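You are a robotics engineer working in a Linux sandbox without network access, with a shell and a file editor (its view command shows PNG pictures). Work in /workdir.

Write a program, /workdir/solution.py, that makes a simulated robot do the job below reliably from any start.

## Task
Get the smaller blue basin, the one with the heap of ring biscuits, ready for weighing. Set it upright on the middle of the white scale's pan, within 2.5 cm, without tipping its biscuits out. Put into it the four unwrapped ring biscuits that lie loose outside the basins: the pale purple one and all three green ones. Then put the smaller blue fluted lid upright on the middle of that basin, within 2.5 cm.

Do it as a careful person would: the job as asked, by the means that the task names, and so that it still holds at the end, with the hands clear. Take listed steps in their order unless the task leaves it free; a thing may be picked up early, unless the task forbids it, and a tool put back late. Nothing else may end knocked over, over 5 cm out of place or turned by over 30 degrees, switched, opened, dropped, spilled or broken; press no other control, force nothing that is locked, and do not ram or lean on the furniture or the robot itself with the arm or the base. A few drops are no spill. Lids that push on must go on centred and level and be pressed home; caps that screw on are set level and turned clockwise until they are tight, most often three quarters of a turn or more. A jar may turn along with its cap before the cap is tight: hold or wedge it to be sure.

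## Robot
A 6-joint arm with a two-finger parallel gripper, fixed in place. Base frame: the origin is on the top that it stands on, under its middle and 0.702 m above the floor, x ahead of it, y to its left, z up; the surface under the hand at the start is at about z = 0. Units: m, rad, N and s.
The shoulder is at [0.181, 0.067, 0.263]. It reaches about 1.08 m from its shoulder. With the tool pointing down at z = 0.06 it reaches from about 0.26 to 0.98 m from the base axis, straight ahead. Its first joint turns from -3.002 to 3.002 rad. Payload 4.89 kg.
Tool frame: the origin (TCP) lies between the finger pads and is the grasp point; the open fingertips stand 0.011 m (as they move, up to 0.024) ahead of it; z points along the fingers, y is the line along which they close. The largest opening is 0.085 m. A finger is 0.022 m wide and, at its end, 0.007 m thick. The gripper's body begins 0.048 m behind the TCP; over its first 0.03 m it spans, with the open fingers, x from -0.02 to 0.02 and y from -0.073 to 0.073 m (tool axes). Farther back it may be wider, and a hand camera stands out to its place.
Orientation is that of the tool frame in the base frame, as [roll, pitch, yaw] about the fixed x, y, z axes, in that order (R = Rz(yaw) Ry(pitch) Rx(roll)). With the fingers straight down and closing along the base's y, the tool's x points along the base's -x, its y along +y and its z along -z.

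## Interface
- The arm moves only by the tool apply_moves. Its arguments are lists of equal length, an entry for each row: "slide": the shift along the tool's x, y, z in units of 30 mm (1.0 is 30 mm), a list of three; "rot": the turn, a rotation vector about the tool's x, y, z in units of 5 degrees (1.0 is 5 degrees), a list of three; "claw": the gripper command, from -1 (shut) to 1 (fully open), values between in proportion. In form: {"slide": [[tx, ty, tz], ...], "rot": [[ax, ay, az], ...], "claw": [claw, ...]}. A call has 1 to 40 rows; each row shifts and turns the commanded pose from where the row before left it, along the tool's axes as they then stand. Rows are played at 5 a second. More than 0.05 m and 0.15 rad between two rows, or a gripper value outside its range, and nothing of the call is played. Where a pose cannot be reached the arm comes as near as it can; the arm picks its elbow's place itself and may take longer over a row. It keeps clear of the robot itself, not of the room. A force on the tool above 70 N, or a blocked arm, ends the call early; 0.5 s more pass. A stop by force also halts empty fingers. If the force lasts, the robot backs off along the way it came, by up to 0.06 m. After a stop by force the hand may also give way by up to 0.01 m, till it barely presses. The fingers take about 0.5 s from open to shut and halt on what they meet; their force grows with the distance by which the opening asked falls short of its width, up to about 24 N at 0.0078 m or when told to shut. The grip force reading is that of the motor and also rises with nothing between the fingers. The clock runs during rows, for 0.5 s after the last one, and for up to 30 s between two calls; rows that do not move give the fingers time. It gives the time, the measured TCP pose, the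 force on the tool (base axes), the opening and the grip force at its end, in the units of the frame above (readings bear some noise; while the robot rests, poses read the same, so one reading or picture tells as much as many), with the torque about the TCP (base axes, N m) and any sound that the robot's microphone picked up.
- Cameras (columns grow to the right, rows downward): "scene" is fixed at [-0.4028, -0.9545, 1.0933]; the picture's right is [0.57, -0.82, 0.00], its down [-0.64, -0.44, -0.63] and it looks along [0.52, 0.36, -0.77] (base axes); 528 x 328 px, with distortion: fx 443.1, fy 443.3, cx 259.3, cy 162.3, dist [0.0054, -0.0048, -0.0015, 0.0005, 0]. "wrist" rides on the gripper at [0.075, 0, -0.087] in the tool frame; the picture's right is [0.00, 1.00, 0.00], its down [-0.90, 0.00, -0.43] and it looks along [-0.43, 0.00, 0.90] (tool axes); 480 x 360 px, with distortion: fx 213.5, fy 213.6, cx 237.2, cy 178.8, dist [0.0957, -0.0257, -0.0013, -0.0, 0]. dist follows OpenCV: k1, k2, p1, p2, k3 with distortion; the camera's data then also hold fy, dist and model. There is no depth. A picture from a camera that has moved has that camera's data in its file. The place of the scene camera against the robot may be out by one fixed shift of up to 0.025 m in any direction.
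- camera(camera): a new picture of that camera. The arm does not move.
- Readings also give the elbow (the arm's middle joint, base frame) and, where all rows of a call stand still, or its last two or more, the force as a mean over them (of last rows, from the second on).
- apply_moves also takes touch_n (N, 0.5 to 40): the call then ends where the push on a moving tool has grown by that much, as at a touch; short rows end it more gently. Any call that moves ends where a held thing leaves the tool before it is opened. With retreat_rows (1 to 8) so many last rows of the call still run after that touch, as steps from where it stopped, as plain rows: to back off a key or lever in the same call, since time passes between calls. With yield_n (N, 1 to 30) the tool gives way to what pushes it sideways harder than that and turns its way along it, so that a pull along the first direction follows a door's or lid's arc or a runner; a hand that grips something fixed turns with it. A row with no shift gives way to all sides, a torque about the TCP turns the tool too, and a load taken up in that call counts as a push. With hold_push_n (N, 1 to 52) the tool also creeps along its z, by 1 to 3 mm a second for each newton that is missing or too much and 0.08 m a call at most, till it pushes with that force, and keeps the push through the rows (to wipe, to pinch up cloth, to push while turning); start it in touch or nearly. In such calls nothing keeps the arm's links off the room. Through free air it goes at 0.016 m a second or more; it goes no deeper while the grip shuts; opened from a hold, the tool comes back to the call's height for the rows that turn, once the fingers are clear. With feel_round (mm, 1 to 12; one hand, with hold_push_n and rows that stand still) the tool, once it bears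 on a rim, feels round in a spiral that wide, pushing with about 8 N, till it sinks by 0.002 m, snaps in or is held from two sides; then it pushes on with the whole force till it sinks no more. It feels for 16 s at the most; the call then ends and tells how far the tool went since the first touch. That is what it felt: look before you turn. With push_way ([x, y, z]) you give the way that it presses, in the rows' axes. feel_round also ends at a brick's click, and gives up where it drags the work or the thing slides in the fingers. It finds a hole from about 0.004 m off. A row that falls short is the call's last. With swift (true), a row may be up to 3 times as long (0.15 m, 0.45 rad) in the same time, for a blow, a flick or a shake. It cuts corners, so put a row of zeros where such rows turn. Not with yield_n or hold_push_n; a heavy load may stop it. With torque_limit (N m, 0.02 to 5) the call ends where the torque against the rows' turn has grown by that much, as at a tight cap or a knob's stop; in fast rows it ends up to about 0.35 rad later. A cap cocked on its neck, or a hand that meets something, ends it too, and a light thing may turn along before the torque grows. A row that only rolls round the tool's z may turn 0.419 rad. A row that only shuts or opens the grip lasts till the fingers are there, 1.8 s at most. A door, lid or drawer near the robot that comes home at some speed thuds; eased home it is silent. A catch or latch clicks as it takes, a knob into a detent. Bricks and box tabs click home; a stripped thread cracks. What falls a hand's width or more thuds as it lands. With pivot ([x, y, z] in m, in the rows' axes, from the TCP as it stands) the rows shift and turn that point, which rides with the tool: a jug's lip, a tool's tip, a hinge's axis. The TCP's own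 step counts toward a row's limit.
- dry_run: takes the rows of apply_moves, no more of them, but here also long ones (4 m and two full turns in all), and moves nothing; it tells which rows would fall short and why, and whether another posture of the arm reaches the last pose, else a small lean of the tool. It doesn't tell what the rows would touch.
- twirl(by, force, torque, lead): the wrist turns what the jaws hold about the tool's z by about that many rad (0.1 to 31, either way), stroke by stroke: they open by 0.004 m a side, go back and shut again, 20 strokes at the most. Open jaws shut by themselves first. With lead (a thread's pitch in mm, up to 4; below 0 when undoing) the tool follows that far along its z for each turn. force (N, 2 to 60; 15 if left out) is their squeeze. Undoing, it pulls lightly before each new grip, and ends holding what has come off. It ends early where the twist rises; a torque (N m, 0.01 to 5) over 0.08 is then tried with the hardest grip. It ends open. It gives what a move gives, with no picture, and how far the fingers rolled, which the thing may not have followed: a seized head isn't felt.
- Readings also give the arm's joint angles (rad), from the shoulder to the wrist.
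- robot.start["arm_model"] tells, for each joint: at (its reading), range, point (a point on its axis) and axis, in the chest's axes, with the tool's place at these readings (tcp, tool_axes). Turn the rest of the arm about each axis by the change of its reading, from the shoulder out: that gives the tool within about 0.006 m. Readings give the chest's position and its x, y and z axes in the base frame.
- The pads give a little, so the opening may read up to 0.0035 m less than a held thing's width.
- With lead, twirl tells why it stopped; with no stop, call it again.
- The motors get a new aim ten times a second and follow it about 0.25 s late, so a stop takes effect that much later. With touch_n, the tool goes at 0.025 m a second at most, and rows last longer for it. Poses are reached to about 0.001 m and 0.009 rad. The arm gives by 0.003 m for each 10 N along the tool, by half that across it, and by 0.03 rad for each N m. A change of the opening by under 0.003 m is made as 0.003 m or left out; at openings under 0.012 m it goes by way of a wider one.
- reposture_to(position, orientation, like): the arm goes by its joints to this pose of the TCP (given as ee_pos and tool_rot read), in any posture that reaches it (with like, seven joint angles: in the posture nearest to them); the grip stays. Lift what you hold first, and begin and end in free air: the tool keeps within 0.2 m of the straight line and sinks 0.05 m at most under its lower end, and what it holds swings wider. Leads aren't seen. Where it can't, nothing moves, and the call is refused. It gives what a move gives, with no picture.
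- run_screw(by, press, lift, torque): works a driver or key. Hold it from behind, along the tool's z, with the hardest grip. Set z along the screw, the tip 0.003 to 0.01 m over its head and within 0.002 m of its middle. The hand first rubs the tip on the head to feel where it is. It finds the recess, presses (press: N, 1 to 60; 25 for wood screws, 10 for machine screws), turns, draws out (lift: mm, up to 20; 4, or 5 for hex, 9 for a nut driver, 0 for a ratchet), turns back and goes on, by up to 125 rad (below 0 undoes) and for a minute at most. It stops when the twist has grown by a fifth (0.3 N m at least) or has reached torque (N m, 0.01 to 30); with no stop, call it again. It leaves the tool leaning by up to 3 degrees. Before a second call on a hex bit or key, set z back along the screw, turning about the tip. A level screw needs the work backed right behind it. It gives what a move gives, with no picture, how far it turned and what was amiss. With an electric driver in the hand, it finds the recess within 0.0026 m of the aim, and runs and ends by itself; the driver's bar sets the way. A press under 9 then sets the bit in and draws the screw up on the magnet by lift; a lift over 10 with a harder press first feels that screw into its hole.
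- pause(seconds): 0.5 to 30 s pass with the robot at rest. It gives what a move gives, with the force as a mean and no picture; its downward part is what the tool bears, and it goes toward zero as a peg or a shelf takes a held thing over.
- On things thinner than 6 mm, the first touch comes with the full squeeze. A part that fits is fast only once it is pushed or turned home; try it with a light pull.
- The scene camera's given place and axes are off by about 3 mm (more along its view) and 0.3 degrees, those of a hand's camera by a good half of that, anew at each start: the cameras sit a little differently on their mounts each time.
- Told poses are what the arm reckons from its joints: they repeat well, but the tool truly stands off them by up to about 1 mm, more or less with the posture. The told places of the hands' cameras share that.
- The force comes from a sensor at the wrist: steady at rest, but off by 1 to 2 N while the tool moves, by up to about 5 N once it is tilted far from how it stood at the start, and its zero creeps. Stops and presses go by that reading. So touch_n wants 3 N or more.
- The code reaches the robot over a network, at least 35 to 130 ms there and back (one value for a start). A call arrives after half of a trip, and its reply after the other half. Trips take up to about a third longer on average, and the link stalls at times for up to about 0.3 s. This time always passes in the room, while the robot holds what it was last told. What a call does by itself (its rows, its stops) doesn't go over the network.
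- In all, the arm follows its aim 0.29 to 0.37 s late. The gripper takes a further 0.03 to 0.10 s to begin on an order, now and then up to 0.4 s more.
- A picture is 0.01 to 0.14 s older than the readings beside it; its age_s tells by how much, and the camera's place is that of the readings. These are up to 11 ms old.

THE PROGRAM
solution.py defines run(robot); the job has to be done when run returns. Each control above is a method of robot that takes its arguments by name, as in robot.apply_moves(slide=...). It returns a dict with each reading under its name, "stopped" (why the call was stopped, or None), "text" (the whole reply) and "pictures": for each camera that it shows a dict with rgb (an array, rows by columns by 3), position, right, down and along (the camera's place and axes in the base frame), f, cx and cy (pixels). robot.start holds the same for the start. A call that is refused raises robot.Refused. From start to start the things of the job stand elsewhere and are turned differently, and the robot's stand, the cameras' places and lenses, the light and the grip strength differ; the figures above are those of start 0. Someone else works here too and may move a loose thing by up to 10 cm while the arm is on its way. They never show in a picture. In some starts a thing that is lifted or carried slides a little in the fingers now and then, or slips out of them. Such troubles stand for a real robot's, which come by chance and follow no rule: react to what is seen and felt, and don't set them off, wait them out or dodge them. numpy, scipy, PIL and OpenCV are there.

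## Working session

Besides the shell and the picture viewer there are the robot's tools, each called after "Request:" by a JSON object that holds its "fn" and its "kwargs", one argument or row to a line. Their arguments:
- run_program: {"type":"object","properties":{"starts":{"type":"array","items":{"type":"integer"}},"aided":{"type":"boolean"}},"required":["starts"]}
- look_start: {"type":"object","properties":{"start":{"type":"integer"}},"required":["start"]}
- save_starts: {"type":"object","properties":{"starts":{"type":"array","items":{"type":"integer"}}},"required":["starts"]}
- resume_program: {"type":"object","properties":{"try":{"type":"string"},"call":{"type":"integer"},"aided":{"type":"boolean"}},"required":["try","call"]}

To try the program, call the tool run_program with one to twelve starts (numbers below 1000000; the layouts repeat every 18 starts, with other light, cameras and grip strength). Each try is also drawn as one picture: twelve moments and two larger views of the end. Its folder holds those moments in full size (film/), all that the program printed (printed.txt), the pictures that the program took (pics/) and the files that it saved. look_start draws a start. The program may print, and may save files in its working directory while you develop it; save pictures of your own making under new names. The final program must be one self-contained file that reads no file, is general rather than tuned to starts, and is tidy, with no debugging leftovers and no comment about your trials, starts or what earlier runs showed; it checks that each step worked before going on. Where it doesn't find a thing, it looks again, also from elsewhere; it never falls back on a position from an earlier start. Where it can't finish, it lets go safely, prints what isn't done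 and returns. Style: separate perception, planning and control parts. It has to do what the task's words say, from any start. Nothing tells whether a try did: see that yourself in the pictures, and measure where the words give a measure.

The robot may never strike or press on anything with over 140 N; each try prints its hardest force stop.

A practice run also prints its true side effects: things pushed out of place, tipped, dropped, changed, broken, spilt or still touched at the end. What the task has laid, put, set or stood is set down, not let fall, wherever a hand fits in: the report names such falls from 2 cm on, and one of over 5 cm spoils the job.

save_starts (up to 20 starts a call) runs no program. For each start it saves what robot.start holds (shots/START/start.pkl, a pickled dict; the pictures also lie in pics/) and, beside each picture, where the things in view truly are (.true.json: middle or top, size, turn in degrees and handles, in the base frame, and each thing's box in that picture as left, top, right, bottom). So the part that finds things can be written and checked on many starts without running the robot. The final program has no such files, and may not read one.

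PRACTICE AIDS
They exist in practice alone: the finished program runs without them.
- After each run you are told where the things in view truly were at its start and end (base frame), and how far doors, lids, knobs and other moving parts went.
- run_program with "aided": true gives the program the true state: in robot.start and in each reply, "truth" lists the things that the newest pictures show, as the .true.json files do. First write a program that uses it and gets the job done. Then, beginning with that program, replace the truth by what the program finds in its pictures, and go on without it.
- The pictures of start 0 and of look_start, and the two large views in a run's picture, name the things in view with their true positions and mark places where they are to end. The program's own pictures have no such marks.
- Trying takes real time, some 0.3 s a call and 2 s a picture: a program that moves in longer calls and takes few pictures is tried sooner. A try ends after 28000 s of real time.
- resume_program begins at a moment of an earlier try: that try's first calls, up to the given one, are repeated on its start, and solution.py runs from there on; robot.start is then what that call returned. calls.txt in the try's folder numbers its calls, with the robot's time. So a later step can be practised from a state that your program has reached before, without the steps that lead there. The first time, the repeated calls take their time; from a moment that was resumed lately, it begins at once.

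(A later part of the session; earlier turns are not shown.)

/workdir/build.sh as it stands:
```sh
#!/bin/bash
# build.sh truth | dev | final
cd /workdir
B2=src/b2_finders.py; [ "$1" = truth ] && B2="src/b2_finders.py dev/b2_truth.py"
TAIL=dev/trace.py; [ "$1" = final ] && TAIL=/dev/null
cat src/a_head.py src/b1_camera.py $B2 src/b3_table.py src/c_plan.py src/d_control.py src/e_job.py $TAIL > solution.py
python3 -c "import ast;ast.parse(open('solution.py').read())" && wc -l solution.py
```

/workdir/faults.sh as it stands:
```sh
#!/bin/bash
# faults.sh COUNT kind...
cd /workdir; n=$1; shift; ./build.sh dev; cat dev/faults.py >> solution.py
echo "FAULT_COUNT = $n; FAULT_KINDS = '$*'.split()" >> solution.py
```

Request:
{"fn": "run_program", "kwargs": {
  "starts": [71,64,33,57,35,51],
  "aided": true
}}

```text
start 71: the program ran to its end; ended at 379 s after 245 calls; force stops 0; side effects: none; picture: runs/022_start71/film.png
truly, at the start (base frame, m): small serving basin middle [0.414, -0.442, 0.034], turned 135.0 degrees; scale pan top [0.195, -0.836, 0.043], turned 16.0 degrees; ring biscuit middle [0.526, -0.502, 0.007], turned 136.0 degrees; ring biscuit middle [0.687, -0.593, 0.008], turned 130.0 degrees; ring biscuit middle [0.004, -0.689, 0.014], turned 103.0 degrees; ring biscuit middle [0.472, -0.569, 0.008], turned -54.0 degrees; small fluted lid middle [0.371, -0.766, 0.028], turned 132.0 degrees; ring biscuit middle [0.412, -0.465, 0.03], turned 149.0 degrees; ring biscuit middle [0.384, -0.439, 0.026], turned -145.0 degrees; ring biscuit middle [0.352, -0.462, 0.019], turned -38.0 degrees; ring biscuit middle [0.455, -0.439, 0.025], turned 81.0 degrees; ring biscuit middle [0.43, -0.45, 0.017], turned -118.0 degrees; ring biscuit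 middle [0.37, -0.448, 0.011], turned 32.0 degrees; ring biscuit middle [0.404, -0.433, 0.011], turned -74.0 degrees; ring biscuit middle [0.396, -0.488, 0.011], turned -28.0 degrees; ring biscuit middle [0.464, -0.424, 0.011], turned 129.0 degrees
truly, at the end (base frame, m): small serving basin middle [0.195, -0.839, 0.077], turned 17.0 degrees; small fluted lid middle [0.195, -0.84, 0.125], turned -163.0 degrees; digital scale middle [0.198, -0.851, 0.024], turned 16.0 degrees; scale power key middle [0.17, -0.938, 0.033], slid to -0.0 (shut 0.0, open 0.002); wallet flap middle [0.044, -0.843, 0.026], turned to -0.0 degrees (shut 0.0, open 175.0); paper receipt middle [0.042, -0.812, 0.019], its own corners [[0.083, -0.794, 0.019], [0.052, -0.769, 0.019], [0.001, -0.83, 0.019], [0.031, -0.856, 0.019]], 100% lying open; leather wallet middle [0.04, -0.846, 0.013], turned 132.0 degrees; ring biscuit packet middle [0.069, -0.96, 0.015], turned 144.0 degrees; ring biscuit packet middle [0.081, -1.001, 0.026], turned -171.0 degrees; phone neck holder middle [0.211, -1.109, 0.015], turned 135.0 degrees; ring biscuit packet middle [0.019, -0.962, 0.023], turned -172.0 degrees; four-ring packet middle [0.444, -0.654, 0.012], turned 128.0 degrees; full carrier bag middle [0.551, -0.688, 0.029], turned 123.0 degrees
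truly, parts that move: wallet flap turns from 0 (shut) to 175 (open) degrees: -0 at the start, -0 to -0 on the way, -0 at the end; scale power key slides from 0 (shut) to 2 (open) mm: -0 at the start, -0 to -0 on the way, -0 at the end; scale tare key slides from 0 (shut) to 2 (open) mm: -0 at the start, -0 to -0 on the way, -0 at the end
The job is done.
calls 245 time 378.7 cpu 64.0

start 64: the program ran to its end; ended at 395 s after 247 calls; force stops 0; side effects: none; picture: runs/022_start64/film.png
truly, at the start (base frame, m): small serving basin middle [0.343, -0.442, 0.034], turned 135.0 degrees; scale pan top [0.124, -0.836, 0.043], turned 16.0 degrees; ring biscuit middle [0.41, -0.547, 0.007], turned 49.0 degrees; ring biscuit middle [0.61, -0.773, 0.008], turned 158.0 degrees; ring biscuit middle [0.026, -0.62, 0.014], turned 3.0 degrees; ring biscuit middle [0.536, -0.46, 0.008], turned -68.0 degrees; small fluted lid middle [0.3, -0.766, 0.028], turned 132.0 degrees; large fluted lid middle [-0.272, -0.635, 0.27], turned 126.0 degrees; crumpled film bag middle [0.06, -0.46, 0.008], its own corners [[0.051, -0.392, 0.008], [-0.004, -0.436, 0.009], [0.066, -0.522, 0.007], [0.12, -0.478, 0.007]], 100% lying open; rubber scrap middle [0.129, -0.673, 0.008], turned 135.0 degrees; spare self-seal bag middle [-0.346, -0.509, 0.25], its own corners [[-0.287, -0.475, 0.249], [-0.348, -0.442, 0.249], [-0.401, -0.539, 0.25], [-0.34, -0.572, 0.251]], 100% lying open; top self-seal bag middle [-0.347, -0.506, 0.252], its own corners [[-0.286, -0.475, 0.251], [-0.346, -0.438, 0.251], [-0.404, -0.532, 0.252], [-0.344, -0.569, 0.252]], 100% lying open; paper receipt middle [-0.029, -0.812, 0.019], its own corners [[0.012, -0.794, 0.019], [-0.018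, -0.769, 0.019], [-0.07, -0.83, 0.019], [-0.039, -0.856, 0.019]], 100% lying open; wallet flap middle [-0.027, -0.843, 0.026], turned to -0.0 degrees (shut 0.0, open 175.0); ring biscuit middle [0.281, -0.462, 0.019], turned -38.0 degrees; leather wallet middle [-0.03, -0.846, 0.013], turned 132.0 degrees
truly, at the end (base frame, m): small serving basin middle [0.123, -0.84, 0.077], turned -164.0 degrees; small fluted lid middle [0.122, -0.84, 0.125], turned -163.0 degrees; digital scale middle [0.129, -0.851, 0.024], turned 16.0 degrees; scale tare key middle [0.199, -0.909, 0.033], slid to -0.0 (shut 0.0, open 0.002); scale power key middle [0.099, -0.938, 0.033], slid to -0.0 (shut 0.0, open 0.002); rubber scrap middle [0.129, -0.673, 0.008], turned 135.0 degrees; wallet flap middle [-0.027, -0.843, 0.026], turned to -0.0 degrees (shut 0.0, open 175.0); paper receipt middle [-0.029, -0.812, 0.019], its own corners [[0.012, -0.794, 0.019], [-0.018, -0.769, 0.019], [-0.07, -0.83, 0.019], [-0.039, -0.856, 0.019]], 100% lying open; leather wallet middle [-0.03, -0.846, 0.013], turned 132.0 degrees; ring biscuit packet middle [-0.002, -0.96, 0.015], turned 144.0 degrees; ring biscuit packet middle [0.01, -1.001, 0.026], turned -171.0 degrees; four-ring packet middle [0.373, -0.656, 0.012], turned 132.0 degrees; phone neck holder middle [0.14, -1.109, 0.015], turned 135.0 degrees; ring biscuit packet middle [-0.051, -0.962, 0.023], turned -172.0 degrees; ring biscuit packet middle [-0.073, -0.927, 0.023], turned 173.0 degrees; full carrier bag middle [0.481, -0.686, 0.029], turned 123.0 degrees
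truly, parts that move: wallet flap turns from 0 (shut) to 175 (open) degrees: -0 at the start, -0 to -0 on the way, -0 at the end; scale tare key slides from 0 (shut) to 2 (open) mm: -0 at the start, -0 to -0 on the way, -0 at the end; scale power key slides from 0 (shut) to 2 (open) mm: -0 at the start, -0 to -0 on the way, -0 at the end
The job is done.
calls 247 time 394.7 cpu 67.2

start 33: the program ran to its end; ended at 401 s after 245 calls; force stops 0; side effects: none; picture: runs/022_start33/film.png
truly, at the start (base frame, m): small serving basin middle [0.343, -0.371, 0.034], turned 135.0 degrees; scale pan top [0.124, -0.765, 0.043], turned 16.0 degrees; ring biscuit middle [0.434, -0.45, 0.007], turned 165.0 degrees; ring biscuit middle [0.631, -0.441, 0.008], turned 122.0 degrees; ring biscuit middle [0.103, -0.338, 0.014], turned 128.0 degrees; ring biscuit middle [0.448, -0.24, 0.008], turned -54.0 degrees; small fluted lid middle [0.3, -0.695, 0.028], turned 132.0 degrees; ring biscuit middle [0.313, -0.369, 0.026], turned -145.0 degrees; ring biscuit middle [0.341, -0.394, 0.03], turned 149.0 degrees; ring biscuit middle [0.281, -0.392, 0.019], turned -38.0 degrees; ring biscuit middle [0.3, -0.377, 0.011], turned 32.0 degrees; ring biscuit middle [0.333, -0.362, 0.011], turned -74.0 degrees; ring biscuit middle [0.385, -0.368, 0.025], turned 81.0 degrees; ring biscuit middle [0.359, -0.38, 0.017], turned -118.0 degrees; ring biscuit middle [0.325, -0.417, 0.011], turned -28.0 degrees; ring biscuit middle [0.393, -0.353, 0.011], turned 129.0 degrees
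truly, at the end (base frame, m): small serving basin middle [0.123, -0.769, 0.077], turned -164.0 degrees; small fluted lid middle [0.122, -0.768, 0.125], turned -163.0 degrees; scale tare key middle [0.199, -0.838, 0.033], slid to -0.0 (shut 0.0, open 0.002); digital scale middle [0.128, -0.78, 0.024], turned 16.0 degrees; wallet flap middle [-0.027, -0.772, 0.026], turned to -0.0 degrees (shut 0.0, open 175.0); rubber scrap middle [0.129, -0.602, 0.008], turned 135.0 degrees; paper receipt middle [-0.029, -0.742, 0.019], its own corners [[0.012, -0.724, 0.019], [-0.018, -0.698, 0.019], [-0.07, -0.759, 0.019], [-0.039, -0.785, 0.019]], 100% lying open; ring biscuit packet middle [-0.002, -0.889, 0.015], turned 144.0 degrees; ring biscuit packet middle [0.01, -0.93, 0.026], turned -171.0 degrees; leather wallet middle [-0.03, -0.775, 0.013], turned 132.0 degrees; phone neck holder middle [0.14, -1.038, 0.015], turned 135.0 degrees; ring biscuit packet middle [-0.051, -0.891, 0.023], turned -172.0 degrees; ring biscuit packet middle [-0.073, -0.857, 0.023], turned 173.0 degrees; ring biscuit packet middle [-0.068, -0.965, 0.045], turned -128.0 degrees; four-ring packet middle [0.372, -0.585, 0.012], turned 131.0 degrees; ring biscuit packet middle [-0.064, -0.955, 0.029], turned 169.0 degrees
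truly, parts that move: scale tare key slides from 0 (shut) to 2 (open) mm: -0 at the start, -0 to -0 on the way, -0 at the end; scale power key slides from 0 (shut) to 2 (open) mm: -0 at the start, -0 to -0 on the way, -0 at the end; wallet flap turns from 0 (shut) to 175 (open) degrees: -0 at the start, -0 to -0 on the way, -0 at the end
The job is done.
calls 245 time 401.0 cpu 81.1

start 57: the program ran to its end; ended at 390 s after 262 calls; force stops 0; side effects: none; picture: runs/022_start57/film.png
truly, at the start (base frame, m): small serving basin middle [0.414, -0.442, 0.034], turned 135.0 degrees; scale pan top [0.195, -0.836, 0.043], turned 16.0 degrees; ring biscuit middle [0.484, -0.571, 0.007], turned 66.0 degrees; ring biscuit middle [0.767, -0.583, 0.008], turned -179.0 degrees; ring biscuit middle [0.081, -0.601, 0.014], turned -31.0 degrees; ring biscuit middle [0.541, -0.493, 0.008], turned -161.0 degrees; small fluted lid middle [0.371, -0.766, 0.028], turned 132.0 degrees; large fluted lid middle [-0.201, -0.635, 0.27], turned 126.0 degrees; spare self-seal bag middle [-0.275, -0.509, 0.25], its own corners [[-0.216, -0.475, 0.249], [-0.278, -0.442, 0.249], [-0.33, -0.539, 0.25], [-0.269, -0.572, 0.251]], 100% lying open; top self-seal bag middle [-0.276, -0.506, 0.252], its own corners [[-0.216, -0.475, 0.251], [-0.275, -0.438, 0.251], [-0.333, -0.532, 0.252], [-0.274, -0.569, 0.252]], 100% lying open; paper receipt middle [0.042, -0.812, 0.019], its own corners [[0.083, -0.794, 0.019], [0.052, -0.769, 0.019], [0.001, -0.83, 0.019], [0.031, -0.856, 0.019]], 100% lying open; wallet flap middle [0.044, -0.843, 0.026], turned to -0.0 degrees (shut 0.0, open 175.0); rubber scrap middle [0.2, -0.673, 0.008], turned 135.0 degrees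; leather wallet middle [0.04, -0.846, 0.013], turned 132.0 degrees; crumpled film bag middle [0.131, -0.46, 0.008], its own corners [[0.121, -0.392, 0.008], [0.067, -0.436, 0.009], [0.137, -0.522, 0.007], [0.191, -0.478, 0.007]], 100% lying open; cloth-covered box middle [-0.33, -0.549, 0.126], turned 135.0 degrees
truly, at the end (base frame, m): small serving basin middle [0.189, -0.839, 0.077], turned -163.0 degrees; small fluted lid middle [0.187, -0.84, 0.125], turned -163.0 degrees; scale tare key middle [0.27, -0.909, 0.033], slid to -0.0 (shut 0.0, open 0.002); digital scale middle [0.199, -0.851, 0.024], turned 16.0 degrees; scale power key middle [0.17, -0.938, 0.033], slid to -0.0 (shut 0.0, open 0.002); wallet flap middle [0.044, -0.843, 0.026], turned to -0.0 degrees (shut 0.0, open 175.0); rubber scrap middle [0.2, -0.673, 0.008], turned 135.0 degrees; paper receipt middle [0.042, -0.812, 0.019], its own corners [[0.083, -0.794, 0.019], [0.052, -0.769, 0.019], [0.001, -0.83, 0.019], [0.031, -0.856, 0.019]], 100% lying open; leather wallet middle [0.04, -0.846, 0.013], turned 132.0 degrees; ring biscuit packet middle [0.069, -0.96, 0.015], turned 144.0 degrees; ring biscuit packet middle [0.081, -1.001, 0.026], turned -171.0 degrees; phone neck holder middle [0.211, -1.109, 0.015], turned 135.0 degrees; ring biscuit packet middle [0.019, -0.962, 0.023], turned -172.0 degrees; ring biscuit packet middle [-0.003, -0.927, 0.023], turned 173.0 degrees; ring biscuit packet middle [0.003, -1.036, 0.045], turned -128.0 degrees; ring biscuit packet middle [0.007, -1.026, 0.029], turned 169.0 degrees
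truly, parts that move: wallet flap turns from 0 (shut) to 175 (open) degrees: -0 at the start, -0 to -0 on the way, -0 at the end; scale tare key slides from 0 (shut) to 2 (open) mm: -0 at the start, -0 to -0 on the way, -0 at the end; scale power key slides from 0 (shut) to 2 (open) mm: -0 at the start, -0 to -0 on the way, -0 at the end
Looking again, as what was held slipped out of the fingers.
The job is done.
calls 262 time 389.6 cpu 67.1

start 35: the program ran to its end; ended at 373 s after 249 calls; force stops 0; side effects: none; picture: runs/022_start35/film.png
truly, at the start (base frame, m): small serving basin middle [0.414, -0.442, 0.034], turned 135.0 degrees; scale pan top [0.195, -0.836, 0.043], turned 16.0 degrees; ring biscuit middle [0.526, -0.502, 0.007], turned 136.0 degrees; ring biscuit middle [0.687, -0.593, 0.008], turned 130.0 degrees; ring biscuit middle [0.004, -0.689, 0.014], turned 103.0 degrees; ring biscuit middle [0.472, -0.569, 0.008], turned -54.0 degrees; small fluted lid middle [0.371, -0.766, 0.028], turned 132.0 degrees; crumpled film bag middle [0.131, -0.46, 0.008], its own corners [[0.121, -0.392, 0.008], [0.067, -0.436, 0.009], [0.137, -0.522, 0.007], [0.191, -0.478, 0.007]], 100% lying open; ring biscuit middle [0.352, -0.462, 0.019], turned -38.0 degrees; ring biscuit middle [0.384, -0.439, 0.026], turned -145.0 degrees; rubber scrap middle [0.2, -0.673, 0.008], turned 135.0 degrees; ring biscuit middle [0.37, -0.448, 0.011], turned 32.0 degrees; ring biscuit middle [0.412, -0.465, 0.03], turned 149.0 degrees; ring biscuit middle [0.396, -0.488, 0.011], turned -28.0 degrees; ring biscuit middle [0.404, -0.433, 0.011], turned -74.0 degrees; ring biscuit middle [0.43, -0.45, 0.017], turned -118.0 degrees
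truly, at the end (base frame, m): small serving basin middle [0.195, -0.835, 0.077], turned 16.0 degrees; small fluted lid middle [0.195, -0.836, 0.125], turned -164.0 degrees; digital scale middle [0.199, -0.851, 0.024], turned 16.0 degrees; scale tare key middle [0.27, -0.909, 0.033], slid to -0.0 (shut 0.0, open 0.002); rubber scrap middle [0.2, -0.673, 0.008], turned 135.0 degrees; wallet flap middle [0.044, -0.843, 0.026], turned to -0.0 degrees (shut 0.0, open 175.0); paper receipt middle [0.042, -0.812, 0.019], its own corners [[0.083, -0.794, 0.019], [0.052, -0.769, 0.019], [0.001, -0.83, 0.019], [0.031, -0.856, 0.019]], 100% lying open; leather wallet middle [0.04, -0.846, 0.013], turned 132.0 degrees; ring biscuit packet middle [0.069, -0.96, 0.015], turned 144.0 degrees; ring biscuit packet middle [0.081, -1.001, 0.026], turned -171.0 degrees; four-ring packet middle [0.443, -0.655, 0.012], turned 130.0 degrees; ring biscuit packet middle [0.019, -0.962, 0.023], turned -172.0 degrees; phone neck holder middle [0.211, -1.109, 0.015], turned 135.0 degrees; full carrier bag middle [0.551, -0.687, 0.029], turned 123.0 degrees; ring biscuit packet middle [0.003, -1.036, 0.045], turned -128.0 degrees; ring biscuit packet middle [0.007, -1.026, 0.029], turned 169.0 degrees
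truly, parts that move: wallet flap turns from 0 (shut) to 175 (open) degrees: -0 at the start, -0 to -0 on the way, -0 at the end; scale power key slides from 0 (shut) to 2 (open) mm: -0 at the start, -0 to -0 on the way, -0 at the end; scale tare key slides from 0 (shut) to 2 (open) mm: -0 at the start, -0 to -0 on the way, -0 at the end
The job is done.
calls 249 time 372.6 cpu 63.1

start 51: the program ran to its end; ended at 373 s after 242 calls; force stops 0; side effects: none; picture: runs/022_start51/film.png
truly, at the start (base frame, m): small serving basin middle [0.343, -0.371, 0.034], turned 135.0 degrees; scale pan top [0.124, -0.765, 0.043], turned 16.0 degrees; ring biscuit middle [0.434, -0.45, 0.007], turned 165.0 degrees; ring biscuit middle [0.631, -0.441, 0.008], turned 122.0 degrees; ring biscuit middle [0.103, -0.338, 0.014], turned 128.0 degrees; ring biscuit middle [0.448, -0.24, 0.008], turned -54.0 degrees; small fluted lid middle [0.3, -0.695, 0.028], turned 132.0 degrees; wallet flap middle [-0.027, -0.772, 0.026], turned to -0.0 degrees (shut 0.0, open 175.0); paper receipt middle [-0.029, -0.742, 0.019], its own corners [[0.012, -0.724, 0.019], [-0.018, -0.698, 0.019], [-0.07, -0.759, 0.019], [-0.039, -0.785, 0.019]], 100% lying open; large fluted lid middle [-0.272, -0.564, 0.27], turned 126.0 degrees; ring biscuit packet middle [-0.073, -0.857, 0.023], turned 173.0 degrees; leather wallet middle [-0.03, -0.775, 0.013], turned 132.0 degrees; ring biscuit packet middle [-0.051, -0.891, 0.023], turned -172.0 degrees; four-ring packet middle [-0.111, -0.905, 0.03], turned 156.0 degrees; four-ring packet middle [-0.129, -0.873, 0.014], turned 133.0 degrees; four-ring packet middle [-0.179, -0.828, 0.013], turned 136.0 degrees
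truly, at the end (base frame, m): small serving basin middle [0.126, -0.769, 0.077], turned 16.0 degrees; small fluted lid middle [0.125, -0.769, 0.125], turned -164.0 degrees; digital scale middle [0.129, -0.78, 0.024], turned 16.0 degrees; scale tare key middle [0.199, -0.838, 0.033], slid to -0.0 (shut 0.0, open 0.002); rubber scrap middle [0.129, -0.602, 0.008], turned 135.0 degrees; wallet flap middle [-0.027, -0.772, 0.026], turned to -0.0 degrees (shut 0.0, open 175.0); paper receipt middle [-0.029, -0.742, 0.019], its own corners [[0.012, -0.724, 0.019], [-0.018, -0.698, 0.019], [-0.07, -0.759, 0.019], [-0.039, -0.785, 0.019]], 100% lying open; leather wallet middle [-0.03, -0.775, 0.013], turned 132.0 degrees; ring biscuit packet middle [-0.002, -0.889, 0.015], turned 144.0 degrees; ring biscuit packet middle [0.01, -0.93, 0.026], turned -171.0 degrees; four-ring packet middle [0.372, -0.585, 0.012], turned 131.0 degrees; phone neck holder middle [0.14, -1.038, 0.015], turned 135.0 degrees; ring biscuit packet middle [-0.051, -0.891, 0.023], turned -172.0 degrees; ring biscuit packet middle [-0.073, -0.857, 0.023], turned 173.0 degrees; full carrier bag middle [0.482, -0.616, 0.029], turned 123.0 degrees; ring biscuit packet middle [-0.068, -0.965, 0.045], turned -128.0 degrees
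truly, parts that move: wallet flap turns from 0 (shut) to 175 (open) degrees: -0 at the start, -0 to -0 on the way, -0 at the end; scale tare key slides from 0 (shut) to 2 (open) mm: -0 at the start, -0 to -0 on the way, -0 at the end; scale power key slides from 0 (shut) to 2 (open) mm: -0 at the start, -0 to -0 on the way, -0 at the end
The job is done.
calls 242 time 372.9 cpu 56.4
```

```bash
cd /workdir && python3 dev/report.py 022 | cut -c1-220; grep -n -B12 -A14 "PRINT Looking" runs/022_start57/log.txt | cut -c1-250
```

```text
== 022_start33 lid tries 1 dry 0
   confirm scale (0.8s): [ 0.1242 -0.7629  0.043 ] yaw 16.6 tilt 0.0 match 0.98 err [ 0.2  2.1 -0. ] dyaw 0.6
    rings seen in basin 13 grips [0.0403, 0.0368, 0.0392, 0.0368, 0.0368, 0.0368, 0.0397, 0.0368, 0.0392, 0.0368, 0.04, 0.0352, 0.0392, 0.0339, 0.0381, 0.0339, 0.0365, 0.0339, 0.0339, 0.0339, 0.0403, 0.0368, 0.0397, 0.03
== 022_start35 lid tries 1 dry 0
   confirm scale (0.7s): [ 0.1941 -0.8351  0.043 ] yaw 15.6 tilt 0.0 match 0.94 err [-0.9  0.9 -0. ] dyaw -0.4
    rings seen in basin 13 grips [0.0396, 0.036, 0.0387, 0.036, 0.0387, 0.036, 0.0404, 0.0368, 0.0396, 0.0368, 0.04, 0.0352, 0.0393, 0.0341, 0.038, 0.0341, 0.0364, 0.0341, 0.0404, 0.0368, 0.0384, 0.0368] [0.0, 1.6, 0.1, 
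== 022_start51 lid tries 1 dry 0
   confirm scale (0.6s): [ 0.1222 -0.7663  0.043 ] yaw 16.1 tilt 0.0 match 0.92 err [-1.8 -1.3 -0. ] dyaw 0.1
    rings seen in basin 13 grips [0.0405, 0.0367, 0.0392, 0.0367, 0.04, 0.0363, 0.0392, 0.0363, 0.0405, 0.0361, 0.0387, 0.0361, 0.0405, 0.0356, 0.0385, 0.0337, 0.0376, 0.0328, 0.0367, 0.0328, 0.0356, 0.0328] [0.0, 3.0, 0
== 022_start57 lid tries 1 dry 0
   confirm scale (0.8s): [ 0.1964 -0.8324  0.043 ] yaw 16.4 tilt 0.0 match 0.98 err [1.4 3.6 0. ] dyaw 0.4
    153 t=238.3 reach>carry>follow rows=6 p=[0.3233, -0.6162, 0.1029] rpy=[180.0, -0.0, 175.0] F=[0.3, 0.3, -0.2] T=[-0.05, 0.06, 0.01] gap=0.0336 sq=0.1 stopped in row 6: th
    PRINT Looking again, as what was held slipped out of the fingers.
    rings seen in basin 13 grips [0.0403, 0.0368, 0.0403, 0.0368, 0.039, 0.0368, 0.04, 0.0355, 0.0384, 0.0355, 0.0403, 0.0365, 0.0387, 0.0365, 0.0403, 0.0355, 0.0384, 0.0336, 0.0378, 0.0336, 0.0358, 0.0336] [0.1, 5.5, 0.
== 022_start64 lid tries 2 dry 0
   confirm scale (0.7s): [ 0.1256 -0.835   0.043 ] yaw 16.1 tilt 0.0 match 0.98 err [1.6 1.  0. ] dyaw 0.1
    rings seen in basin 13 grips [0.04, 0.0367, 0.0392, 0.0367, 0.0405, 0.0351, 0.0392, 0.0343, 0.0373, 0.0335, 0.0365, 0.0335, 0.0365, 0.0335, 0.04, 0.0365, 0.0392, 0.0365, 0.0397, 0.0365, 0.0392, 0.0365] [0.0, 3.8, 0.0
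== 022_start71 lid tries 1 dry 0
   confirm scale (0.5s): [ 0.1935 -0.8367  0.043 ] yaw 15.5 tilt 0.0 match 0.78 err [-1.5 -0.7 -0. ] dyaw -0.5
    rings seen in basin 13 grips [0.04, 0.0372, 0.0405, 0.0367, 0.0392, 0.0367, 0.04, 0.0348, 0.0387, 0.0341, 0.0381, 0.0341, 0.0367, 0.0341, 0.04, 0.0367, 0.0392, 0.0367] [0.0, 5.8, 0.0, 4.4, 0.1, 9.6, 0.1, 0.2, 0.2, 0.
158-141 t=218.6 take_ring>go>follow rows=4 p=[0.7653, -0.5834, 0.0501] rpy=[-180.0, 0.0, 135.0] F=[-0.1, 0.8, 0.0] T=[-0.13, 0.0, 0.01] gap=0.056 sq=0.1  
159-142 t=222.0 _add_ring>take_ring>feel_toward rows=13 p=[0.7672, -0.5821, 0.0201] rpy=[-180.0, 0.0, 135.0] F=[-0.2, 0.0, 0.6] T=[0.0, -0.02, 0.03] gap=0.056 sq=0.1 stopped in row 13: the force on the tool changed by as much as was asked; the comman
160-143 t=223.5 take_ring>go>follow rows=4 p=[0.7672, -0.5818, 0.0251] rpy=[-180.0, 0.0, 135.0] F=[0.0, 0.3, -0.5] T=[-0.07, 0.01, 0.0] gap=0.056 sq=0.0  
161-144 t=224.7 _add_ring>take_ring>grip_gently rows=2 p=[0.7672, -0.5818, 0.025] rpy=[-180.0, 0.0, 135.0] F=[-0.1, 0.6, -0.4] T=[-0.1, 0.0, 0.0] gap=0.04 sq=0.2  
162-145 t=226.0 _add_ring>take_ring>grip_gently rows=2 p=[0.7672, -0.5818, 0.025] rpy=[-180.0, 0.0, 135.0] F=[0.0, 0.1, -0.5] T=[-0.04, 0.02, 0.01] gap=0.0355 sq=2.5  
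163-146 t=227.0 _add_ring>take_ring>grip_gently rows=2 p=[0.7669, -0.5819, 0.0261] rpy=[-180.0, 0.0, 135.0] F=[-0.1, 0.5, -0.3] T=[-0.07, 0.01, 0.0] gap=0.0384 sq=0.1  
164-147 t=228.3 _add_ring>take_ring>grip_gently rows=2 p=[0.7669, -0.5819, 0.0261] rpy=[-180.0, 0.0, 135.0] F=[-0.1, 0.3, -0.1] T=[-0.06, 0.01, 0.0] gap=0.0355 sq=7.6  
165-148 t=230.0 lay_ring_in_basin>go>follow rows=5 p=[0.7671, -0.5822, 0.0533] rpy=[-180.0, 0.0, 135.0] F=[-0.1, 0.6, -0.4] T=[-0.1, 0.0, 0.0] gap=0.0355 sq=7.5  
166-150 t=232.9 reach>carry>follow rows=6 p=[0.6704, -0.5506, 0.0534] rpy=[-180.0, -0.0, 142.0] F=[0.2, 0.3, -0.6] T=[-0.05, 0.04, 0.01] gap=0.0355 sq=7.8  
167-151 t=234.9 reach>carry>follow rows=7 p=[0.5394, -0.5364, 0.0723] rpy=[-180.0, 0.0, 154.0] F=[0.3, 0.3, -0.4] T=[-0.04, 0.04, 0.0] gap=0.0355 sq=7.3  
168-152 t=236.8 reach>carry>follow rows=6 p=[0.4245, -0.5572, 0.0745] rpy=[180.0, 0.0, 165.0] F=[0.3, 0.3, -0.3] T=[-0.05, 0.05, 0.0] gap=0.0355 sq=7.9  
169-153 t=238.3 reach>carry>follow rows=6 p=[0.3233, -0.6162, 0.1029] rpy=[180.0, -0.0, 175.0] F=[0.3, 0.3, -0.2] T=[-0.05, 0.06, 0.01] gap=0.0336 sq=0.1 stopped in row 6: the held thing left the tool; the commanded pose is now the measured one 
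170:PRINT Looking again, as what was held slipped out of the fingers.
171-154 t=239.5 _draw_back>_release>open rows=2 p=[0.3232, -0.6163, 0.1028] rpy=[180.0, -0.0, 175.0] F=[0.5, 0.3, -0.2] T=[-0.05, 0.08, 0.01] gap=0.0454 sq=0.1  
172-155 t=241.0 _draw_back>go>follow rows=4 p=[0.3232, -0.6165, 0.1528] rpy=[180.0, -0.0, 175.0] F=[0.0, 0.3, -0.3] T=[-0.06, 0.0, 0.02] gap=0.0454 sq=0.0  
173-157 t=243.5 _take_pair>reach>follow rows=8 p=[0.2425, -0.8105, 0.2178] rpy=[180.0, -12.0, -171.0] F=[0.6, 1.4, -0.3] T=[-0.21, 0.1, 0.04] gap=0.0454 sq=0.1  
174-158 picture wrist ['_check', '_take_pair', 'picture']
175-159 t=245.0 _take_pair>go>follow rows=4 p=[0.2491, -0.8512, 0.2176] rpy=[-180.0, -13.0, -171.0] F=[0.7, 0.7, -0.7] T=[-0.14, 0.13, 0.03] gap=0.0454 sq=0.0  
176-160 picture wrist ['_check', '_take_pair', 'picture']
177-   confirm basin (0.6s): [ 0.19   -0.8409  0.0489] yaw -163.8 tilt 0.0 match 0.92 err [-1.  -1.9  5.9] dyaw 0.2
178-   search basin (0.7s): [ 0.19   -0.8409  0.0489] yaw -163.8 tilt 0.0 match 0.92 err [-1.  -1.9  5.9] dyaw 0.2
179-162 t=248.8 _take_pair>reach>follow rows=8 p=[0.3746, -0.6425, 0.1728] rpy=[180.0, -12.0, 173.0] F=[0.0, 0.5, -0.6] T=[-0.1, 0.01, 0.01] gap=0.0454 sq=0.1  
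180-163 picture wrist ['_check_ring', '_take_pair', 'picture']
181-164 t=250.3 _take_pair>go>follow rows=4 p=[0.3802, -0.602, 0.1725] rpy=[-180.0, -12.0, 173.0] F=[0.4, 0.5, -0.5] T=[-0.1, 0.06, 0.01] gap=0.0454 sq=0.2  
182-165 picture wrist ['_check_ring', '_take_pair', 'picture']
183-   rings (1.0s): g [ 0.334 -0.598  0.013] -1.32
184-166 t=253.1 _add_ring>take_ring>open rows=2 p=[0.3801, -0.6021, 0.1724] rpy=[-180.0, -12.0, 173.0] F=[0.4, 0.7, -0.5] T=[-0.14, 0.06, 0.03] gap=0.0563 sq=0.0  
```

View /workdir/runs/022_start57/film.png

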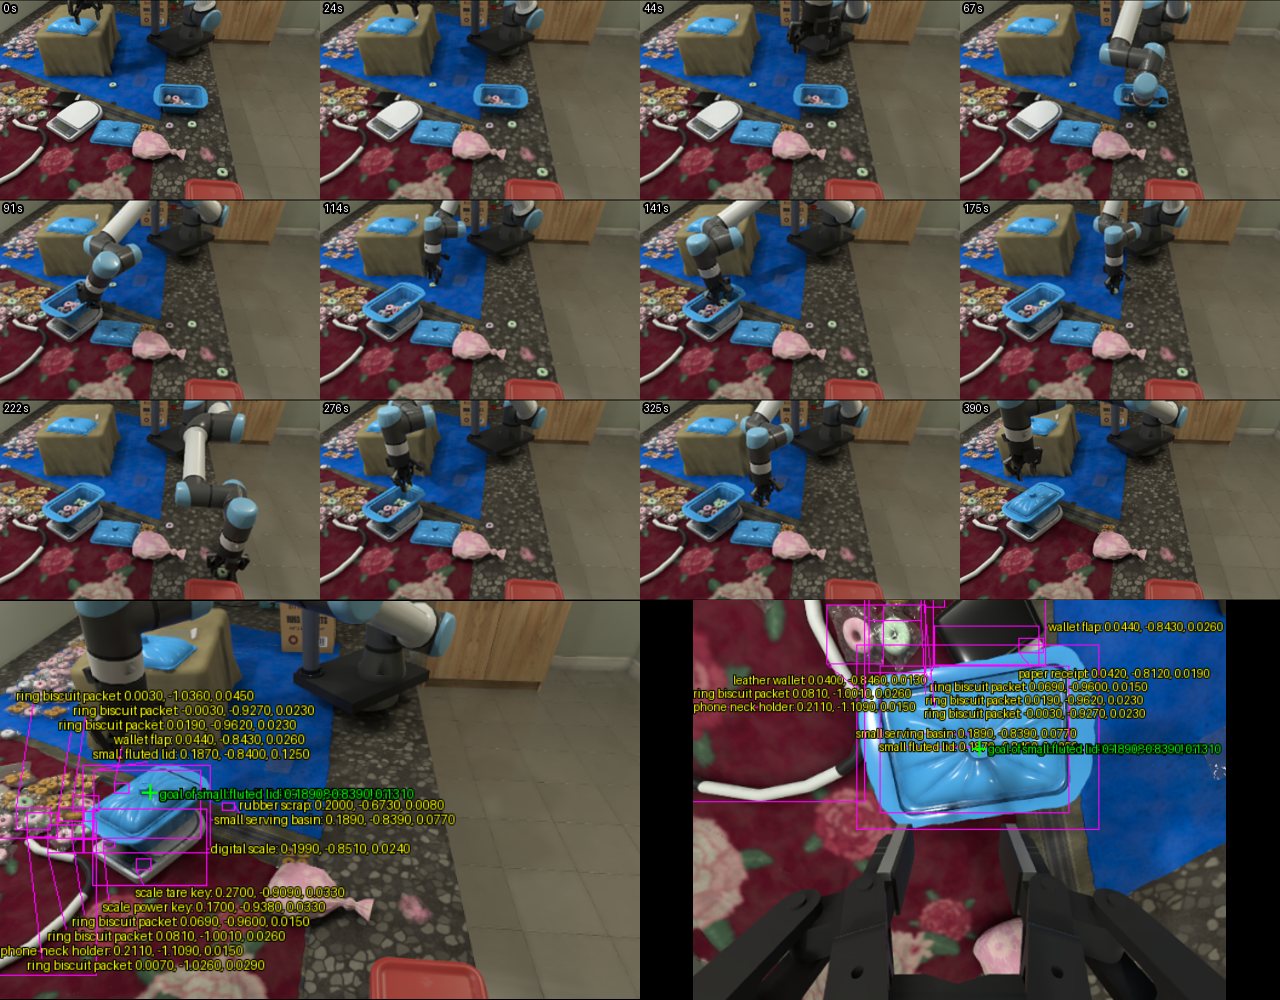

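```bash
cd /workdir && cat dev/faults.py && ./faults.sh 2 slip_basin slip_ring
```

```text
# ---- fault injection (development only) ----
_run2 = run
def run(robot):
    rng = np.random.default_rng(int(np.asarray(robot.start['pictures']['wrist']['rgb']).sum()))
    KINDS = FAULT_KINDS
    plan = {k: True for k in rng.choice(KINDS, min(FAULT_COUNT, len(KINDS)), replace=False)}
    ring_no = {'slip': rng.integers(4), 'move': rng.integers(4)}; count = Counter()
    _print('faults', [str(k) for k in plan])
    def away():
        return rng.uniform(0.03, 0.1) * heading(np.array(rng.uniform(0, 6.28)))
    def fire(kind, text=''):
        if plan.get(kind):
            plan[kind] = False; LOG.append(f'PRINT FAULT {kind} {text}'); return True
    sb, tr, pl, carry = Handler.set_basin_on_scale, Handler.take_ring, Handler.put_lid_on_basin, Arm.carry
    def shift(self, shape, kind):
        d = away()
        if fire(kind, np.round(d, 3)): self.table.places[shape] = self.table.places[shape].shifted(d)
    def set_basin_on_scale(self):
        shift(self, BASIN, 'move_basin'); shift(self, SCALE, 'move_scale'); sb(self)
    def take_ring(self, ring):
        count['ring'] += 1; d = away()
        if count['ring'] > ring_no['move'] and fire('move_ring', np.round(d, 3)): ring.frame = ring.frame.shifted(d)
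        tr(self, ring)
    def put_lid_on_basin(self):
        shift(self, LID, 'move_lid'); pl(self)
    def carry_(self, path, step):
        w = self.held_width; kind = 'slip_basin' if w < 0.02 else 'slip_lid' if w < 0.03 else 'slip_ring'
        if len(path) > 4 and plan.get(kind) and (kind != 'slip_ring' or count['ring'] > ring_no['slip']):
            k = int(rng.integers(2, len(path) + 1)); carry(self, path[:k], step)
            fire(kind, f'{k}/{len(path)} at {np.round(self.frame.origin,3)}')
            asked, self.held_width = self.opening, None
            self._set_fingers(w + 0.012); self._set_fingers(w + 0.012)
            if kind == 'slip_basin': self.go(self.frame.backed_off(0.02))
            self.held_width = w; self._set_fingers(asked)
            return carry(self, np.vstack([self.line(), path[k - 1:]]), step)
        carry(self, path, step)
    Handler.set_basin_on_scale, Handler.take_ring, Handler.put_lid_on_basin, Arm.carry = set_basin_on_scale, take_ring, put_lid_on_basin, carry_
    _run2(robot)
1744 solution.py
```

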